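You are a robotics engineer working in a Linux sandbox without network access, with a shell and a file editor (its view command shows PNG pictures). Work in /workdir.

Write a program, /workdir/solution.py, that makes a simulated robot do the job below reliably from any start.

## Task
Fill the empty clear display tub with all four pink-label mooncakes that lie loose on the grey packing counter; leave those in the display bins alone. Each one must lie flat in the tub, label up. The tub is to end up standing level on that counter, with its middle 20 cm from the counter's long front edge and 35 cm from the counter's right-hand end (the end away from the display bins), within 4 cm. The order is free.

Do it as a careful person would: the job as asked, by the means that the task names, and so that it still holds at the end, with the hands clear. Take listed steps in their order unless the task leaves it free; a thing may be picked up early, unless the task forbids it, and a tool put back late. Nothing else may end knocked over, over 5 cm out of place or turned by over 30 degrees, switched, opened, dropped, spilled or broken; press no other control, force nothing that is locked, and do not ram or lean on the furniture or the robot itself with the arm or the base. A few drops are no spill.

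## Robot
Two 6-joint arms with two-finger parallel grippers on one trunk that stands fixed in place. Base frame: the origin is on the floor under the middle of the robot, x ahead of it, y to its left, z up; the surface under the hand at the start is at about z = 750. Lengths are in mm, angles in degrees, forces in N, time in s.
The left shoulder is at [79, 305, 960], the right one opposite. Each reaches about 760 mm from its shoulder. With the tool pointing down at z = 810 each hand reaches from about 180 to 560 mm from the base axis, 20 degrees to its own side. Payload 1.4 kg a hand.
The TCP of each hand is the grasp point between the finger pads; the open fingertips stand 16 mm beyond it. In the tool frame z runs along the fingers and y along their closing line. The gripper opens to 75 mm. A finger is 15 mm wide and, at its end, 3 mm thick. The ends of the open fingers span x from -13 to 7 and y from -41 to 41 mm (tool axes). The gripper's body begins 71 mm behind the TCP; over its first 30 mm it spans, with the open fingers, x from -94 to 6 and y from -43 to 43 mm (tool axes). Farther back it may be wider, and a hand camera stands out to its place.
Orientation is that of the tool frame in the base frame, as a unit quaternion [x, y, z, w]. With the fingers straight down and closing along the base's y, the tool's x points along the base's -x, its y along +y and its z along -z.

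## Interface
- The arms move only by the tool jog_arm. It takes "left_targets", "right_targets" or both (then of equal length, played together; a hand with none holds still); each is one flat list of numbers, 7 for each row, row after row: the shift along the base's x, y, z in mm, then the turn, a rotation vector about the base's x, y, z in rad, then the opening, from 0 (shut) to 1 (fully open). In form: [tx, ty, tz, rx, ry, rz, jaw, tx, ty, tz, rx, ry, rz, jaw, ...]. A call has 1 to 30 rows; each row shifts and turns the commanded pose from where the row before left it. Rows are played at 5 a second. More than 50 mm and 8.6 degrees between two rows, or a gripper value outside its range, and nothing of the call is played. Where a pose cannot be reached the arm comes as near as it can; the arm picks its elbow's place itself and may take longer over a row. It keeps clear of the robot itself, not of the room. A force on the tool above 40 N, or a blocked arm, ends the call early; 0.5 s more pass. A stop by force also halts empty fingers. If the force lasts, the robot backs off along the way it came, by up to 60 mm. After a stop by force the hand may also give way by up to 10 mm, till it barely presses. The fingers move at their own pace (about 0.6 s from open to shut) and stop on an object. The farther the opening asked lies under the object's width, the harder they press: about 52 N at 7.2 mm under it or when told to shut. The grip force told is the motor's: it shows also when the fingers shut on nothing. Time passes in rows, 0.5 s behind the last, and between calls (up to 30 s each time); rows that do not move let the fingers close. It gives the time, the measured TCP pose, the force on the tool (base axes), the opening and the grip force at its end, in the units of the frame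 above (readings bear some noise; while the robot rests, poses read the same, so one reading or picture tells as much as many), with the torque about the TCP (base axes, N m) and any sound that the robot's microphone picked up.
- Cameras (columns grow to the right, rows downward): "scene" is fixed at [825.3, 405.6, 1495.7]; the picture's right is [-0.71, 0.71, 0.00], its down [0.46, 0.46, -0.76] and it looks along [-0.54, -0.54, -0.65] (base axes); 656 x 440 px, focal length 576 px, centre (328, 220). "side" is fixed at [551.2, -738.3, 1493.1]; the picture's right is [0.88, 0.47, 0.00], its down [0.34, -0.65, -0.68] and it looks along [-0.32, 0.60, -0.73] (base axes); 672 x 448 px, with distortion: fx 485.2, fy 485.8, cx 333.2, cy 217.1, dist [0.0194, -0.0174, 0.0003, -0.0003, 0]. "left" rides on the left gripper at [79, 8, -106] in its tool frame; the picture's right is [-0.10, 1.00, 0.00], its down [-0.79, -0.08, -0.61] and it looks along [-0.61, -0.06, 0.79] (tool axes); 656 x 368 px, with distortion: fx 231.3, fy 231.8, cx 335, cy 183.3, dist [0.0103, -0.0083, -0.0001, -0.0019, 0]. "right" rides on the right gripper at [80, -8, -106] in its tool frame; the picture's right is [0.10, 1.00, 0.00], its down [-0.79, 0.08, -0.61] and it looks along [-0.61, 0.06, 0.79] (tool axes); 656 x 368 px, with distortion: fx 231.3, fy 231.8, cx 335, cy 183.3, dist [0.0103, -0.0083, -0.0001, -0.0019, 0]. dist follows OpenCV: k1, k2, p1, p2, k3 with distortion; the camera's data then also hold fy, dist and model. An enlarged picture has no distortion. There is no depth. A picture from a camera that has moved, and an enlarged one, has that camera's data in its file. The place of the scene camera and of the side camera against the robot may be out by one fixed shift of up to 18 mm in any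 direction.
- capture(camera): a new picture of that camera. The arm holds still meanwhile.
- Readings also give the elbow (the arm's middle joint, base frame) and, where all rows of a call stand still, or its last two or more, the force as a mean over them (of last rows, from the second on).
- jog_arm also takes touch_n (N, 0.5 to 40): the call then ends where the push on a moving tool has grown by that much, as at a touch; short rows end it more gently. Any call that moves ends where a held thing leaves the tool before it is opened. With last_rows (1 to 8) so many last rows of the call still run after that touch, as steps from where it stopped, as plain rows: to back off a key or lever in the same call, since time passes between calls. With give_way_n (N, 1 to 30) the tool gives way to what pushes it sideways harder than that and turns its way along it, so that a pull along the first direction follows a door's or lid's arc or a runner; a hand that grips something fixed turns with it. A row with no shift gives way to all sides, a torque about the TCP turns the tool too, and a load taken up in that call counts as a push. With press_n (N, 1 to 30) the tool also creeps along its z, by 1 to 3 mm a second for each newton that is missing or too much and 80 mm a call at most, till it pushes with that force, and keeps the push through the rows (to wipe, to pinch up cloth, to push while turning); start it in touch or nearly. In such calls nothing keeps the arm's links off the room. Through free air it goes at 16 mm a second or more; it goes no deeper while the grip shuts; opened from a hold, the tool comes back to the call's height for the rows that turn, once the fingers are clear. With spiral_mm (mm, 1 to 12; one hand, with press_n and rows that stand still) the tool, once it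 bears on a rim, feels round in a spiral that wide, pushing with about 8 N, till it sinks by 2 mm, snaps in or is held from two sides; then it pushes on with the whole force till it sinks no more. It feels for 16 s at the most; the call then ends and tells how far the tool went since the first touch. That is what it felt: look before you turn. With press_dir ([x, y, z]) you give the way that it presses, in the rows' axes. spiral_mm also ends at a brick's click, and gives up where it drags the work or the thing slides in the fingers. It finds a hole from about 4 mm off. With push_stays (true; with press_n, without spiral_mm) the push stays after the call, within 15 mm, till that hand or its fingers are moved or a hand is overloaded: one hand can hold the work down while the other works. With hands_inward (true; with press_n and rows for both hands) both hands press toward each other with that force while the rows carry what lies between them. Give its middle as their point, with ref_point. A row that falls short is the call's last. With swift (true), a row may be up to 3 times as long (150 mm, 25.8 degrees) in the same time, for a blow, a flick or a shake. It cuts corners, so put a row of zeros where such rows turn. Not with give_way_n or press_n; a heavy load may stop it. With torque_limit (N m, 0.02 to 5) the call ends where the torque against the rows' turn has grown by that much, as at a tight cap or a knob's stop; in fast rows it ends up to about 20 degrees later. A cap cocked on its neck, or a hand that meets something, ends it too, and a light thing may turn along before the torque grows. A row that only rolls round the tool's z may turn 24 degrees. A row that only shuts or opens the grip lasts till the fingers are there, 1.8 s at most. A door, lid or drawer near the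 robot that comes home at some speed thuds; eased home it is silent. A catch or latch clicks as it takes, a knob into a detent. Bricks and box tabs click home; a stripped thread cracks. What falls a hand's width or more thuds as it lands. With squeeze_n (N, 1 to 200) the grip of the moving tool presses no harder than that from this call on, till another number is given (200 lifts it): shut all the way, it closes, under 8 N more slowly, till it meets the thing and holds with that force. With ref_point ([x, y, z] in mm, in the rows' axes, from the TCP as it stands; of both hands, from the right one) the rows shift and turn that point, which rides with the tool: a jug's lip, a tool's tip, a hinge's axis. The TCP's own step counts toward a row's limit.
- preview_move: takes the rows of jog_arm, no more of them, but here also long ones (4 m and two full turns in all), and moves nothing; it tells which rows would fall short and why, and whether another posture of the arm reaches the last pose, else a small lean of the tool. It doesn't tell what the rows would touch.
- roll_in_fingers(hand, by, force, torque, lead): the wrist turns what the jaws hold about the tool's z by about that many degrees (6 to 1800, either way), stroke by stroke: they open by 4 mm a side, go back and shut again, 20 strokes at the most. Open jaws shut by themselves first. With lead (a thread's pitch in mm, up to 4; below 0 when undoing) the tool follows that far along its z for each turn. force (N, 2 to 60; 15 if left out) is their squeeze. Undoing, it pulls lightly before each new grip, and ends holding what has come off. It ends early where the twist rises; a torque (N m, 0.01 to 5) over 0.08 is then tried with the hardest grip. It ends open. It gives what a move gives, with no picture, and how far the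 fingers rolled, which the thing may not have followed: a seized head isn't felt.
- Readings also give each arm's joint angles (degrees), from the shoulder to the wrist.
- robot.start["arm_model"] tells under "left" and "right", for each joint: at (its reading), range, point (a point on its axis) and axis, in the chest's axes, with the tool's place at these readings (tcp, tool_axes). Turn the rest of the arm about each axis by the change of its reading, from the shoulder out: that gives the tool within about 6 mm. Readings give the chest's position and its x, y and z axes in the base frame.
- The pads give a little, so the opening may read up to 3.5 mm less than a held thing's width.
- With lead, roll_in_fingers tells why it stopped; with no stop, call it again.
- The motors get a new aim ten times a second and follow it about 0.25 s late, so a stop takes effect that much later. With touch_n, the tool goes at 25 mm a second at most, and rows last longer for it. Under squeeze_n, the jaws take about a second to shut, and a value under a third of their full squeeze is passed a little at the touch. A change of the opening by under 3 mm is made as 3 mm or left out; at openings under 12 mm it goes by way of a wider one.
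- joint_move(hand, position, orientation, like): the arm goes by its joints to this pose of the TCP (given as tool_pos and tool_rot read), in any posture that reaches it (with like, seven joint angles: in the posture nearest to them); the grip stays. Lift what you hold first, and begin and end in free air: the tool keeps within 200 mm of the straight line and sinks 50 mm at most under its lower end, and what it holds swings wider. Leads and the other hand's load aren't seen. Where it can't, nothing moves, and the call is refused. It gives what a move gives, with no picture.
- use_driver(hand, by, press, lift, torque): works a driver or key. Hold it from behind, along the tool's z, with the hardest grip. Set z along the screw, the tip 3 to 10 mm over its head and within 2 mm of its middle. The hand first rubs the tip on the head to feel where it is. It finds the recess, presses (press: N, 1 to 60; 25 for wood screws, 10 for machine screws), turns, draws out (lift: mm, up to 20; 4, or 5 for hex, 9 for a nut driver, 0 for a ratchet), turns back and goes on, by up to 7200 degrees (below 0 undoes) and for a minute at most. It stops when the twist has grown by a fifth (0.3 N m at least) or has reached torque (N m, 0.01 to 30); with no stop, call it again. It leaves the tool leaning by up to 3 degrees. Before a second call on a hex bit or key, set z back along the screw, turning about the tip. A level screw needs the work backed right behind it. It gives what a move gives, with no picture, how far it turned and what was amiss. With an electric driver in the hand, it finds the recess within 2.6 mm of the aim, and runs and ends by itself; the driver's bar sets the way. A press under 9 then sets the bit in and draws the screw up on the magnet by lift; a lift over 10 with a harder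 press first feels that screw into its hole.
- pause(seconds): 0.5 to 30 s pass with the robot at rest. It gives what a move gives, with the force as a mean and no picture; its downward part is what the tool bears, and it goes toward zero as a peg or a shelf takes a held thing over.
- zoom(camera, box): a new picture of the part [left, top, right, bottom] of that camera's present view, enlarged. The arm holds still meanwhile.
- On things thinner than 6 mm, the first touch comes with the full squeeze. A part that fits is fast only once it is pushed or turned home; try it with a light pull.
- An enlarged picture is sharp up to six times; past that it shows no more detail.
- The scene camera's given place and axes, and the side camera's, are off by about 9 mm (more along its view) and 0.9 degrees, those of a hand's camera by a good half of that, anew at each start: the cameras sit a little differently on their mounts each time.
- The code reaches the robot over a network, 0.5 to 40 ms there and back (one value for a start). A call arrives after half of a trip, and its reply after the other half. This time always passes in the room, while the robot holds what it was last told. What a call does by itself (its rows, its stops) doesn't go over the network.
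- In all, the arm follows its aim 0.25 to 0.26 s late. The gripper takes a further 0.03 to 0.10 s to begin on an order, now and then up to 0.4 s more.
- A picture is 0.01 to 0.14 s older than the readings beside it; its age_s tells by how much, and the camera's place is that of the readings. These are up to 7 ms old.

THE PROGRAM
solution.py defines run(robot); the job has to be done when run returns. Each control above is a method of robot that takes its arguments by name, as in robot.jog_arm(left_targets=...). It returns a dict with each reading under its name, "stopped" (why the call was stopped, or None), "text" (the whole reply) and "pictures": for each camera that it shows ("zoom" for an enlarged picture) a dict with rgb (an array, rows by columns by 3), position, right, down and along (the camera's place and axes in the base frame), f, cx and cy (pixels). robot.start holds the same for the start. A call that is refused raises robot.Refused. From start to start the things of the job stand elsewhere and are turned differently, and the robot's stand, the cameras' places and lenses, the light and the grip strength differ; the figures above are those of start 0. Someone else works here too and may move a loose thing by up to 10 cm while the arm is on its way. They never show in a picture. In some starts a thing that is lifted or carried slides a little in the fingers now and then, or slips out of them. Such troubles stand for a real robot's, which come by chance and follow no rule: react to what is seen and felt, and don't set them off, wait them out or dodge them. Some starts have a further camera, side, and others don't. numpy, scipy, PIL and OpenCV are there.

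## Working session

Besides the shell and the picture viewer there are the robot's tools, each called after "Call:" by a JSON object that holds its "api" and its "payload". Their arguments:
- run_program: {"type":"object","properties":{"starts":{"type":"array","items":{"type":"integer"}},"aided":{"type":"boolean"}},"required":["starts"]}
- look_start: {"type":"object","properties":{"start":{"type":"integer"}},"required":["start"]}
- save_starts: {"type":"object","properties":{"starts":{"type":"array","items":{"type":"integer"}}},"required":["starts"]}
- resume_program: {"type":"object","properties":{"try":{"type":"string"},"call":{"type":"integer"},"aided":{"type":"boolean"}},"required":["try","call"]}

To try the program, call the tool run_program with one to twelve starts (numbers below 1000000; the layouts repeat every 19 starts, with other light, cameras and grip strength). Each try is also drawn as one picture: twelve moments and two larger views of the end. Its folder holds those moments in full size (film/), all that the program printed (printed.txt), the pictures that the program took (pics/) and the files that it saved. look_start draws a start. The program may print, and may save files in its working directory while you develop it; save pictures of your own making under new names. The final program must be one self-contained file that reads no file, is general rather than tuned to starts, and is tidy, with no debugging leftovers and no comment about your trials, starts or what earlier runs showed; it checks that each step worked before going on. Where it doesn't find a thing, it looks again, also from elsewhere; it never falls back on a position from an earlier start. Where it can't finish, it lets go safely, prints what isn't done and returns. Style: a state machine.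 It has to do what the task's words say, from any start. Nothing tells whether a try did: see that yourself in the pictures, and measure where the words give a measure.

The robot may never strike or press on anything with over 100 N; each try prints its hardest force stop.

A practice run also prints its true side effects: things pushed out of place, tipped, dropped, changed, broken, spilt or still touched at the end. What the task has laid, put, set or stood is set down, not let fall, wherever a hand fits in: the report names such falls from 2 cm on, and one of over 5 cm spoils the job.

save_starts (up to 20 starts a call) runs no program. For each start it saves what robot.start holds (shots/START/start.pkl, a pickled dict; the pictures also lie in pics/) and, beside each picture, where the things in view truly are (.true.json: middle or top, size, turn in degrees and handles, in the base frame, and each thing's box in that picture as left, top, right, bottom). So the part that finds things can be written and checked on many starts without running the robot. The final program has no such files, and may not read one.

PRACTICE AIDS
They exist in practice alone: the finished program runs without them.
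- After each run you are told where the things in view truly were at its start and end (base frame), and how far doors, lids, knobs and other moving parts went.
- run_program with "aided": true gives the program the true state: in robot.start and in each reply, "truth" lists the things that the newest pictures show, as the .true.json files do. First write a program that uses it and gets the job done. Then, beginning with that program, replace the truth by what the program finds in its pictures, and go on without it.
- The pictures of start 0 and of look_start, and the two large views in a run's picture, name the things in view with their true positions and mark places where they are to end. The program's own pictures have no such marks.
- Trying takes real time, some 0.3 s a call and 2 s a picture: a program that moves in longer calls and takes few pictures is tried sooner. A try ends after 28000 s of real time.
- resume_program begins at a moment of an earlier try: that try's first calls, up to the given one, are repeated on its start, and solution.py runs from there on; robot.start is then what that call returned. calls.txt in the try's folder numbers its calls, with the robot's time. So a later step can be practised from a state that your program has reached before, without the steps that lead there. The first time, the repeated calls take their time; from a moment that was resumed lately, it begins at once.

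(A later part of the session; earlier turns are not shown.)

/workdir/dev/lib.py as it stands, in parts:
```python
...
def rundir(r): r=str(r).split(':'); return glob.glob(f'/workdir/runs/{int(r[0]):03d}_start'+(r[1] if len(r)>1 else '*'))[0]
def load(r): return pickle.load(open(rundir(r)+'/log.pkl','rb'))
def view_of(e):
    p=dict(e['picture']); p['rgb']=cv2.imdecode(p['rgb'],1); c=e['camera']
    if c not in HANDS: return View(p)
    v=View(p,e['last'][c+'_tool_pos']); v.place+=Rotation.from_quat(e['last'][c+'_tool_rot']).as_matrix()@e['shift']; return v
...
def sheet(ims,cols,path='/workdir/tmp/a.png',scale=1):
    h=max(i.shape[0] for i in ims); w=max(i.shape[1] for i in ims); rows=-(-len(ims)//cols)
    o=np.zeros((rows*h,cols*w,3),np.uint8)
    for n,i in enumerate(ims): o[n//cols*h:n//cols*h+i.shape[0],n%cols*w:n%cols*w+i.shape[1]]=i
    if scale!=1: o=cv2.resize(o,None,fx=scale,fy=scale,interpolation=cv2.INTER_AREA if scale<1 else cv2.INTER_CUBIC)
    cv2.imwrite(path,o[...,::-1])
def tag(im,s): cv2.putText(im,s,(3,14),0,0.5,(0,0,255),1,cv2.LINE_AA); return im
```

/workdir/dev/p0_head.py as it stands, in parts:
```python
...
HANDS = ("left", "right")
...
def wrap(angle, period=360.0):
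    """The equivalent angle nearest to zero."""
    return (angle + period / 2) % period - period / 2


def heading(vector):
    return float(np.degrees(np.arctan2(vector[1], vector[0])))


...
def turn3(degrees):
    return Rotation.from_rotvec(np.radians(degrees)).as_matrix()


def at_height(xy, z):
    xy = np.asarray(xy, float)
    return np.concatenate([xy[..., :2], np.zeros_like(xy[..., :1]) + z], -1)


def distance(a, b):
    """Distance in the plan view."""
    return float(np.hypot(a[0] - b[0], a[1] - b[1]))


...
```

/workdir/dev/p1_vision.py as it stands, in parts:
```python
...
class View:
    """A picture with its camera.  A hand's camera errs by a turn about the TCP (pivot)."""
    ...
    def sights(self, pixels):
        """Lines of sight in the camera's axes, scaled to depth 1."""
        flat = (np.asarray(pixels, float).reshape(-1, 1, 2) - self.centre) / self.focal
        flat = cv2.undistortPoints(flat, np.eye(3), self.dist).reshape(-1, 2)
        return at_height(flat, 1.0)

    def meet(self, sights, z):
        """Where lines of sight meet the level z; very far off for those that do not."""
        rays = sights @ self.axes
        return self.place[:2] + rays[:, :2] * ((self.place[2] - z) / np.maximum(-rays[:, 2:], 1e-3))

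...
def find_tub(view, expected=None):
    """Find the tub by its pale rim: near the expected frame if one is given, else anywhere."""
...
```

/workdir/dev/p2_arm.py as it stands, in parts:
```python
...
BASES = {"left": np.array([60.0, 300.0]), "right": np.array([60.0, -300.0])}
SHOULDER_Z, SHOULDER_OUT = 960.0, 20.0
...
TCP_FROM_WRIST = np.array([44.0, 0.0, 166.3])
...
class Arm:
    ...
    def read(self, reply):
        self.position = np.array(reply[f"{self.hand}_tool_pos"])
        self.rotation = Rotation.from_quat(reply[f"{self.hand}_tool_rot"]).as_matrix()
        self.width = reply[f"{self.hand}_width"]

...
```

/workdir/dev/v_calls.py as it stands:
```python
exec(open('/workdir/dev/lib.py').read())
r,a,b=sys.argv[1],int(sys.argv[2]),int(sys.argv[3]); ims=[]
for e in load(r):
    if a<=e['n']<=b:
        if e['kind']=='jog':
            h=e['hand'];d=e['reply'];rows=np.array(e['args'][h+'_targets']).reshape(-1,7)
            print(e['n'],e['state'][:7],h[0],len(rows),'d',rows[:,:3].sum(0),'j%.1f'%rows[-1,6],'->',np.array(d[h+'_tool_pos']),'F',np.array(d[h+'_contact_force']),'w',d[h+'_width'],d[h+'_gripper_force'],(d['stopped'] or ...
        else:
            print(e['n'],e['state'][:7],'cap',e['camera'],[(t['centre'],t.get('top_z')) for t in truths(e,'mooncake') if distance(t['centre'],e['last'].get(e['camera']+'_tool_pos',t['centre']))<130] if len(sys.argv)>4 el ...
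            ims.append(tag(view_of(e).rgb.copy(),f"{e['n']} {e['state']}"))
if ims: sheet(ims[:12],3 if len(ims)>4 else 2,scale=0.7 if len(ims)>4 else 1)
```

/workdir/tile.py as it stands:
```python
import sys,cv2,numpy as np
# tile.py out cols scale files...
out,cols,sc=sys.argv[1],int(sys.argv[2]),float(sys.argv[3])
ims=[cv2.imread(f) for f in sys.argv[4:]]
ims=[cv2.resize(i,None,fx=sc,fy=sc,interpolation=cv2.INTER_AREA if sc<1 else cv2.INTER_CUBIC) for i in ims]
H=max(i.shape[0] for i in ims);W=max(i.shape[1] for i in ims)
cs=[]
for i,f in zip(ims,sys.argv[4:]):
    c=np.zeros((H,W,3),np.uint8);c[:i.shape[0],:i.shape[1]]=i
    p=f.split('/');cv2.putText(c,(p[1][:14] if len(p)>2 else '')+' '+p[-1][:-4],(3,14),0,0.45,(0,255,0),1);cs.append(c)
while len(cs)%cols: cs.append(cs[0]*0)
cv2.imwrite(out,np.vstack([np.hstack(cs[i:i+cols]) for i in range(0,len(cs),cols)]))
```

View /workdir/tmp/a.png

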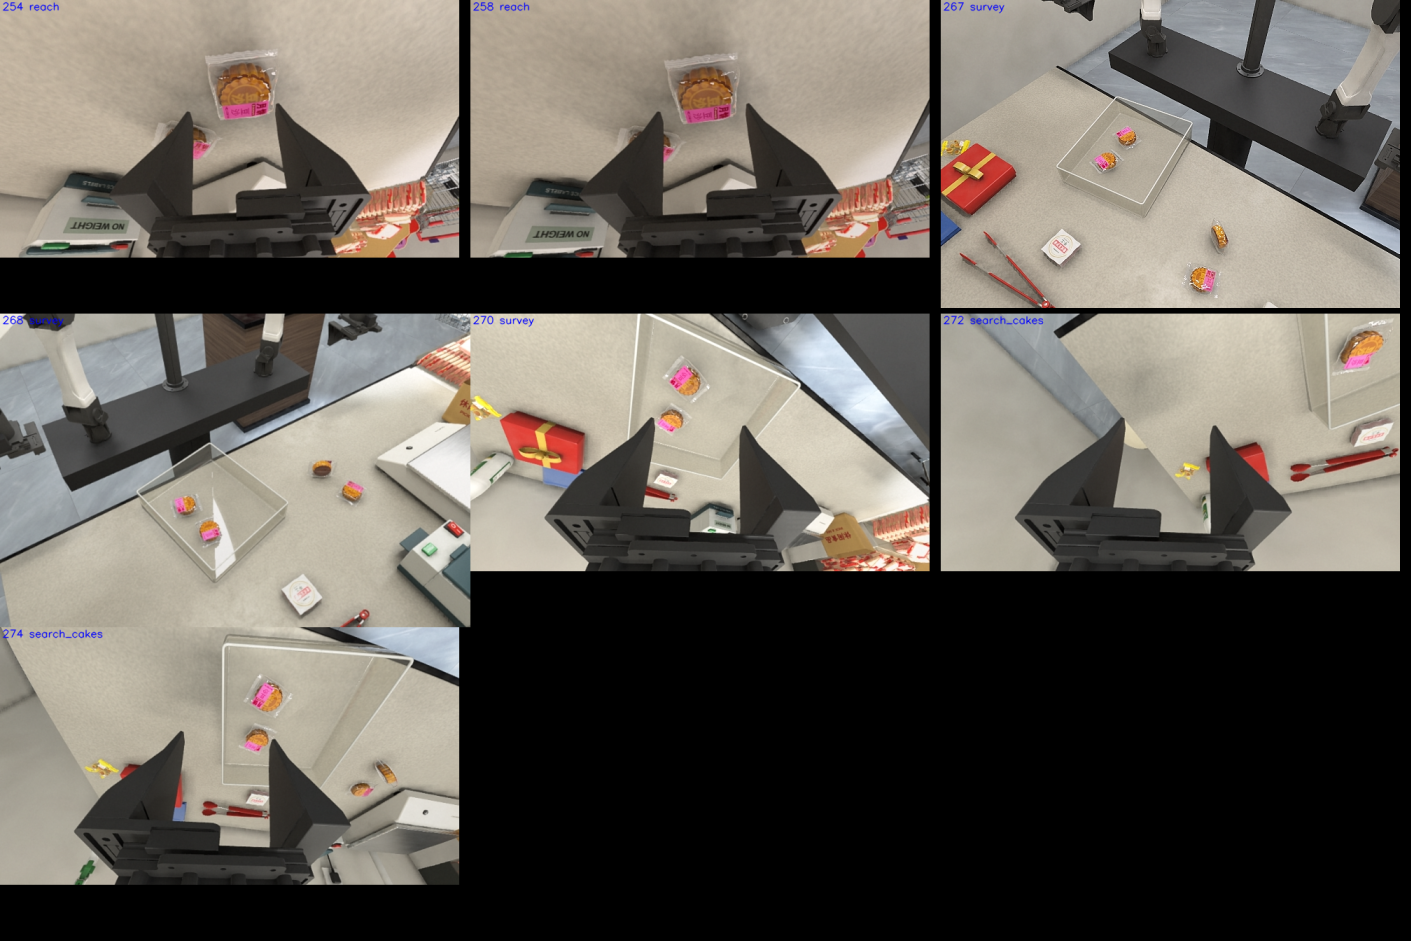

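```bash
cd /workdir && cat > dev/s_drift.py <<'E'
exec(open('/workdir/dev/lib.py').read())
G=[];C=[];D=[]
for r in sys.argv[1:]:
    prev={};pst=None
    for e in load(r):
        if e['kind']!='jog': continue
        h=e['hand'];d=e['reply'];rows=np.array(e['args'][h+'_targets']).reshape(-1,7);p=np.array(d[h+'_tool_pos'])
        if h in prev and not d['stopped']:
            F=turn3((0,0,heading(p[:2]-BASES[h]))); cmd=rows[:,:3].sum(0)@F; err=(p-prev[h])@F-cmd
            if e['state']=='grip' and cmd[2]<-25: G.append(np.r_[distance(p,BASES[h]),cmd,err])
            if e['state']=='set_down' and cmd[2]<-60 and abs(cmd[0])<10: D.append(np.r_[distance(p,BASES[h]),cmd,err])
            if e['state'] in('reach','set_down') and 0<np.linalg.norm(cmd)<14: C.append(np.r_[cmd,err+cmd])
        prev[h]=p
G,C,D=map(np.array,(G,C,D))
print('grip descents: r, cmd, error (radial,tang,z)');print(G[np.argsort(G[:,0])][:, [0,4,5,6]].T)
print('set down');print(D[:,4:].mean(0),D[:,4:].std(0))
for a,n in enumerate('rtz'):
    print(n,[f"{lo}-{hi}: gain {np.median(C[m,3+a]/C[m,a]):.2f} sd {np.std(C[m,3+a]-C[m,a]):.1f} n{m.sum()}" for lo,hi in((1,3),(3,5),(5,8),(8,14)) for m in [(abs(C[:,a])>lo)&(abs(C[:,a])<=hi)] if m.any()])
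E
python3 dev/s_drift.py 9 10:1 10:2 10:3 10:4 10:5 10:6; python3 dev/v_calls.py 10:4 96 103 | cut -c1-150;  python3 dev/v_calls.py 10:4 119 127 | cut -c1-150; python3 tile.py tmp/a.png 1 1.6 shots/8/pics/000_scene.png
```

```text
grip descents: r, cmd, error (radial,tang,z)
[[222.1 240.8 275.  278.  289.5 304.5 326.9 337.4 352.4 366.1 396.2 421.4 425.  425.5 426.9 433.5 443.5 450.4 458.5 468.8 482.5 489.3 489.3 489.3 489.4 489.4 489.5 494.3 508.1 510.9 523.9 528.8
  555.4 570.6 582.5 630.7 644.9 649.1 656.2 657.6 666.9]
 [ -0.8   3.6   4.2   0.2   2.9   0.6   1.2   3.4  -0.6   4.1  -0.2   3.8   6.4   0.2   0.2   5.4   5.1   5.9   2.6   0.3   3.5  -1.9  -1.9  -1.9  -3.9  -3.9  -3.8   0.4   2.3   3.8   2.9   5.9
    3.7   2.4   2.5   3.6   5.4   7.2   5.9   5.3   5. ]
 [  0.3   0.8  -0.4   1.5  -1.1   0.3  -0.1   0.1  -0.4   0.3   1.4   0.4  -0.7  -0.3   0.8   0.7   1.   -1.4  -0.7   0.8  -1.    2.    2.    1.9  -1.3  -1.3  -1.3   0.4   1.4  -0.7  -0.3   0.
    0.   -0.7   0.2  -0.1  -1.2  -0.2   0.6  -0.4  -0.1]
 [  0.7   2.    2.6   1.2   2.6   1.1   2.2   3.3   2.5   3.6  -1.7  10.9  15.1   1.8   1.4   5.2  14.3  10.8   5.3   2.9   3.8  49.3  49.3  49.3  31.6  31.6  31.6  11.    5.4   4.7   3.3  18.
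    4.5   6.4   3.6  15.4  21.6  12.4  22.7   8.2  21.4]]
set down
[ 3.3 -0.3  4.9] [2.1 1.  3.9]
r ['1-3: gain 0.82 sd 1.6 n81', '3-5: gain 1.06 sd 2.1 n46', '5-8: gain 0.89 sd 3.1 n30', '8-14: gain 1.27 sd 2.9 n11']
t ['1-3: gain 0.71 sd 1.2 n81', '3-5: gain 0.64 sd 1.7 n19', '5-8: gain 0.80 sd 1.7 n16', '8-14: gain 0.74 sd 0.5 n2']
z ['1-3: gain 0.92 sd 4.5 n54', '3-5: gain 1.26 sd 4.4 n52', '5-8: gain 0.96 sd 4.6 n25', '8-14: gain 0.90 sd 6.8 n26']
96 reach r 1 d [-5.  -5.9  3.3] j1.0 -> [302.1 284.  792. ] F [ 4.6  9.5 -2.9] w 75.0 0.0   
97 reach r 2 d [ 0.4  5.6 20.9] j1.0 -> [303.8 289.9 815.2] F [-2.1 -4.2 -1.8] w 75.0 0.0   
98 reach cap right 
99 grip r 5 d [ -2.6   2.4 -37.8] j1.0 -> [304.4 296.8 799. ] F [-3.7 -8.8  2. ] w 75.0 0.1   
100 grip r 3 d [ -3.2  -4.5 -21.6] j1.0 -> [303.3 294.1 789.3] F [-0.9 -1.6  0. ] w 75.0 0.0 stopped in row 2  the force on the tool 
101 grip r 2 d [ -2.1  -1.8 -11.9] j1.0 -> [304.  294.7 791.8] F [1.  3.4 0.6] w 75.0 0.1 stopped in row 2  the force on the tool 
102 recover r 7 d [0. 0. 0.] j1.0 -> [304.  294.6 791.7] F [2.7 2.9 0. ] w 75.0 0.0   
103 recover r 2 d [ 0.   0.  17.3] j1.0 -> [301.3 288.9 791.2] F [ 1.4  2.7 -3.5] w 75.0 0.0   
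119 reach cap right 
120 grip r 5 d [ -3.   -4.  -33.4] j1.0 -> [304.8 301.2 786.6] F [-1.1 -3.1  4.2] w 75.0 0.1   
121 grip r 2 d [ -2.9  -6.6 -12.4] j1.0 -> [302.2 300.5 779. ] F [-3.  -7.3  4. ] w 75.0 0.0   
122 grip r 1 d [-0.3 -5.9 -4.8] j1.0 -> [302.2 298.3 777.2] F [-1.3 -0.3  2.9] w 75.0 0.1   
123 grip r 7 d [0. 0. 0.] j0.0 -> [299.7 296.7 775.5] F [-1.7 -4.2  2.7] w 52.9 2.6   
124 carry r 3 d [ 0.   0.  33.5] j0.0 -> [297.3 285.6 778.8] F [ 2.7  7.4 -1.8] w 49.3 3.0   
125 carry r 3 d [ 2.4 11.1 30.2] j0.0 -> [299.7 287.1 798.7] F [ 2.1  7.8 -4.4] w 47.8 2.0   
126 carry r 6 d [-16.8 -32.2 106.3] j0.0 -> [286.7 257.3 911.9] F [2.3 6.6 0.8] w 19.4 0.0 stopped in row 6  the held thing left t 
127 recover r 7 d [0. 0. 0.] j1.0 -> [286.8 257.5 911.7] F [-0.7 -1.1 -0.8] w 75.0 0.0   
```

View /workdir/tmp/a.png

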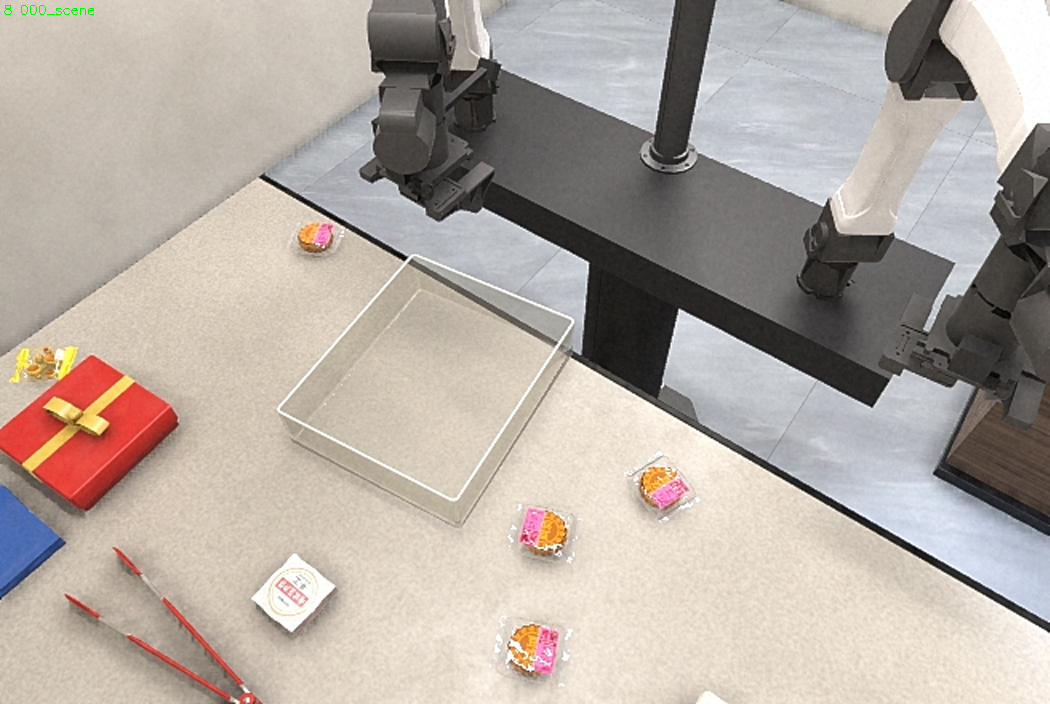

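```bash
cd /workdir && cat > dev/s_lag.py <<'E'
exec(open('/workdir/dev/lib.py').read())
def ik(hand,p,R):
    w=p-R@TCP_FROM_WRIST-at_height(BASES[hand],SHOULDER_Z); sw=np.arctan2(w[1],w[0]); M=turn3((0,0,-np.degrees(sw)))@R
    pitch=np.arctan2(M[0,2],M[2,2])%(2*np.pi); side=np.arcsin(M[1,2]); roll=np.arctan2(M[1,0],M[1,1])
    out=np.hypot(*w[:2])-20-74*np.sin(pitch); up=w[2]-74*np.cos(pitch)
    b=np.arccos(np.clip((out**2+up**2-264**2-252.2**2)/(2*264*252.2),-1,1)); sh=np.arctan2(out,up)-np.arctan2(252.2*np.sin(b),264+252.2*np.cos(b))
    return np.degrees([sw,sh,b,pitch-sh-b,side,roll])
if __name__=='__main__':
  for r in sys.argv[1:]:
    s=int(rundir(r).split('start')[1]); d0=pickle.load(open(f'shots/{s}/start.pkl','rb'))
    cp={h:np.array(d0[h+'_tool_pos']) for h in HANDS}; cR={h:Rotation.from_quat(d0[h+'_tool_rot']).as_matrix() for h in HANDS}; ok={h:True for h in HANDS}; D={h:[] for h in HANDS}
    for e in load(r):
        if e['kind']!='jog': continue
        h=e['hand'];d=e['reply'];rows=np.array(e['args'][h+'_targets']).reshape(-1,7)
        if d['stopped']: ok[h]=False
        if not ok[h]: continue
        Q=[ik(h,cp[h],cR[h])]
        for w in rows: cp[h]=cp[h]+w[:3]; cR[h]=Rotation.from_rotvec(w[3:6]).as_matrix()@cR[h]; Q.append(ik(h,cp[h],cR[h]))
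        Q=np.array(Q); q=ik(h,np.array(d[h+'_tool_pos']),Rotation.from_quat(d[h+'_tool_rot']).as_matrix())
        mono=np.where(np.all(np.diff(Q[len(Q)//2:],axis=0)>=0,axis=0)|np.all(np.diff(Q[len(Q)//2:],axis=0)<=0,axis=0),Q[-1]-Q[len(Q)//2],0)
        D[h].append(np.r_[mono,q-Q[-1]])
    for h in HANDS:
        A=np.array(D[h]); o=''
        for j in range(6):
            u=A[A[:,j]>2.5,6+j]; w=A[A[:,j]<-2.5,6+j]
            o+=f' | {np.median(u):5.2f} {np.median(w):5.2f} ~{np.r_[u-np.median(u),w-np.median(w)].std():.2f}' if len(u) and len(w) else ' |'+' '*18
        print(r,h[0],len(A),o)
E
python3 dev/s_lag.py 9 10:1 10:2 10:3 10:4 10:5 10:6
python3 - <<'E'
exec(open('/workdir/dev/lib.py').read())
d=pickle.load(open('/workdir/shots/8/start.pkl','rb')); v=View(d['pictures']['scene']); s=find_tub(v); v=s.view; off=s.tub.xy-[459,-53]; print(off)
for z in (830,845,860,875):
    print(z,[v.meet(v.sights(np.array(p)/1.6),z)[0]-off for p in ((822,280),(668,152),(893,377),(953,262),(497,186))])
for z in (780,795,810,825): print(z,v.meet(v.sights(np.array((873,406))/1.6),z)[0]-off)
E
```

```text
9 l 21  | -0.27  0.20 ~0.17 | -0.44  0.99 ~0.21 | -1.00  0.37 ~0.34 | -0.14  1.19 ~0.37 |                   | -0.40  0.16 ~0.01
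9 r 76  | -0.21  0.11 ~0.16 | -0.52  0.87 ~0.25 | -0.06  0.76 ~0.28 | -0.68  0.02 ~0.31 | -0.37  0.49 ~0.15 | -0.49  0.13 ~0.24
10:1 l 9  | -0.15  0.15 ~0.00 |                   |                   |                   |                   | -0.40  0.01 ~0.01
10:1 r 103  | -0.31  0.22 ~0.27 | -0.42  1.03 ~0.38 | -0.15  0.57 ~0.30 | -0.33  0.11 ~0.73 | -0.46  0.48 ~0.16 | -0.50  0.25 ~0.33
10:2 l 15  | -0.19  0.17 ~0.03 | -0.84  0.85 ~0.17 | -0.58  0.94 ~0.45 | -0.36  0.44 ~0.20 | -0.23  0.52 ~0.00 | -0.48  0.25 ~0.10
10:2 r 51  |  0.67  0.41 ~0.26 | -0.95  0.68 ~0.48 | -0.14  1.01 ~0.44 | -0.31  0.20 ~0.15 |                   |  0.83  0.56 ~0.30
10:3 l 16  | -0.05  0.20 ~0.07 | -0.75  0.56 ~0.17 | -0.19  0.68 ~0.30 |  0.07  0.32 ~0.25 |                   | -0.17  0.00 ~0.00
10:3 r 35  | -0.19  0.53 ~0.33 | -0.58  0.85 ~0.32 | -0.58  0.32 ~0.18 | -0.42  0.08 ~0.21 |                   |  0.19  0.61 ~0.24
10:4 l 37  | -0.28  0.15 ~0.02 | -0.80  0.49 ~0.30 |  0.26  0.86 ~0.61 | -0.41 -0.15 ~0.37 | -0.33  0.47 ~0.05 | -0.57  0.14 ~0.11
10:4 r 28  | -0.13  0.19 ~0.04 | -0.91  0.39 ~0.26 |  0.00  1.02 ~0.42 | -0.67 -0.07 ~0.32 | -0.16  0.16 ~0.02 |  0.04  0.37 ~0.20
10:5 l 18  | -0.22  0.28 ~0.06 | -0.82  0.86 ~0.24 |                   | -0.71  0.29 ~0.17 | -0.27  0.03 ~0.00 | -0.25  0.28 ~0.12
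10:5 r 157  |  1.60 -9.69 ~6.13 | -21.43 -54.76 ~30.41 | 15.53  9.09 ~22.97 |  9.98  0.48 ~18.76 |  5.34  0.21 ~2.27 |  1.87  0.15 ~7.83
10:6 l 14  | -0.33  0.31 ~0.07 | -0.76  0.78 ~0.32 | -0.13  0.83 ~0.67 | -0.16  0.17 ~0.04 |                   | -0.36  0.31 ~0.07
10:6 r 62  |  0.21  0.87 ~0.34 | -0.63  0.63 ~0.52 | -0.11  0.41 ~0.67 | -0.51 -0.09 ~0.42 |                   | -0.05  0.45 ~0.25
[8.2 0.1]
830 [array([ 27.2, 300.5]), array([-88.5, -15.2]), array([130.6, 441.5]), array([-116.2,  437.2]), array([ 141.1, -188.8])]
845 [array([ 42.8, 302.4]), array([-70.8,  -7.4]), array([144.2, 440.8]), array([-98. , 436.6]), array([ 154.5, -177.9])]
860 [array([ 58.3, 304.3]), array([-53.2,   0.3]), array([157.9, 440.1]), array([-79.8, 436. ]), array([ 167.9, -166.9])]
875 [array([ 73.9, 306.3]), array([-35.5,   8.1]), array([171.5, 439.5]), array([-61.7, 435.4]), array([ 181.4, -155.9])]
780 [146.3 439.5]
795 [158.9 438.9]
810 [171.4 438.3]
825 [184.  437.7]
```

```bash
cd /workdir && cat > dev/v_held.py <<'E'
exec(open('/workdir/dev/lib.py').read())
ims=[]
for r in sys.argv[1:]:
  T=open(rundir(r)+('/dbg.txt' if glob.glob(rundir(r)+'/dbg.txt') else '/printed.txt')).read().split('\n'); info={}
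  for l in T:
    m=re.search(r'\] (reach|lower) .* y(-?\d+) b.* pick (-?\d+)/(\d+)',l)
    if m: th=abs(wrap(int(m[2])-int(m[3]),180)); ti=m[4]
    m=re.search(r'\] grip .* w ([\d.]+)',l)
    if m: w=m[1]
    m=re.search(r'\[(\d+) .*\] aim',l)
    if m: info[int(m[1])]=f"a{th:.0f} t{ti} {w}"
  for e in load(r):
    if e['kind']=='cap' and e['n'] in info:
        v=view_of(e); im=v.rgb[95:275,230:440].copy()
        ims.append((info[e['n']],tag(im,f"{info[e['n']]}>{e['last'][e['camera']+'_width']}")))
ims=[i for _,i in sorted(ims,key=lambda p:int(p[0].split()[0][1:]))]
sheet(ims,7)
E
python3 dev/v_held.py 9 10:1 10:2 10:3 10:4 10:5 10:6
```

```text
(no output)
```

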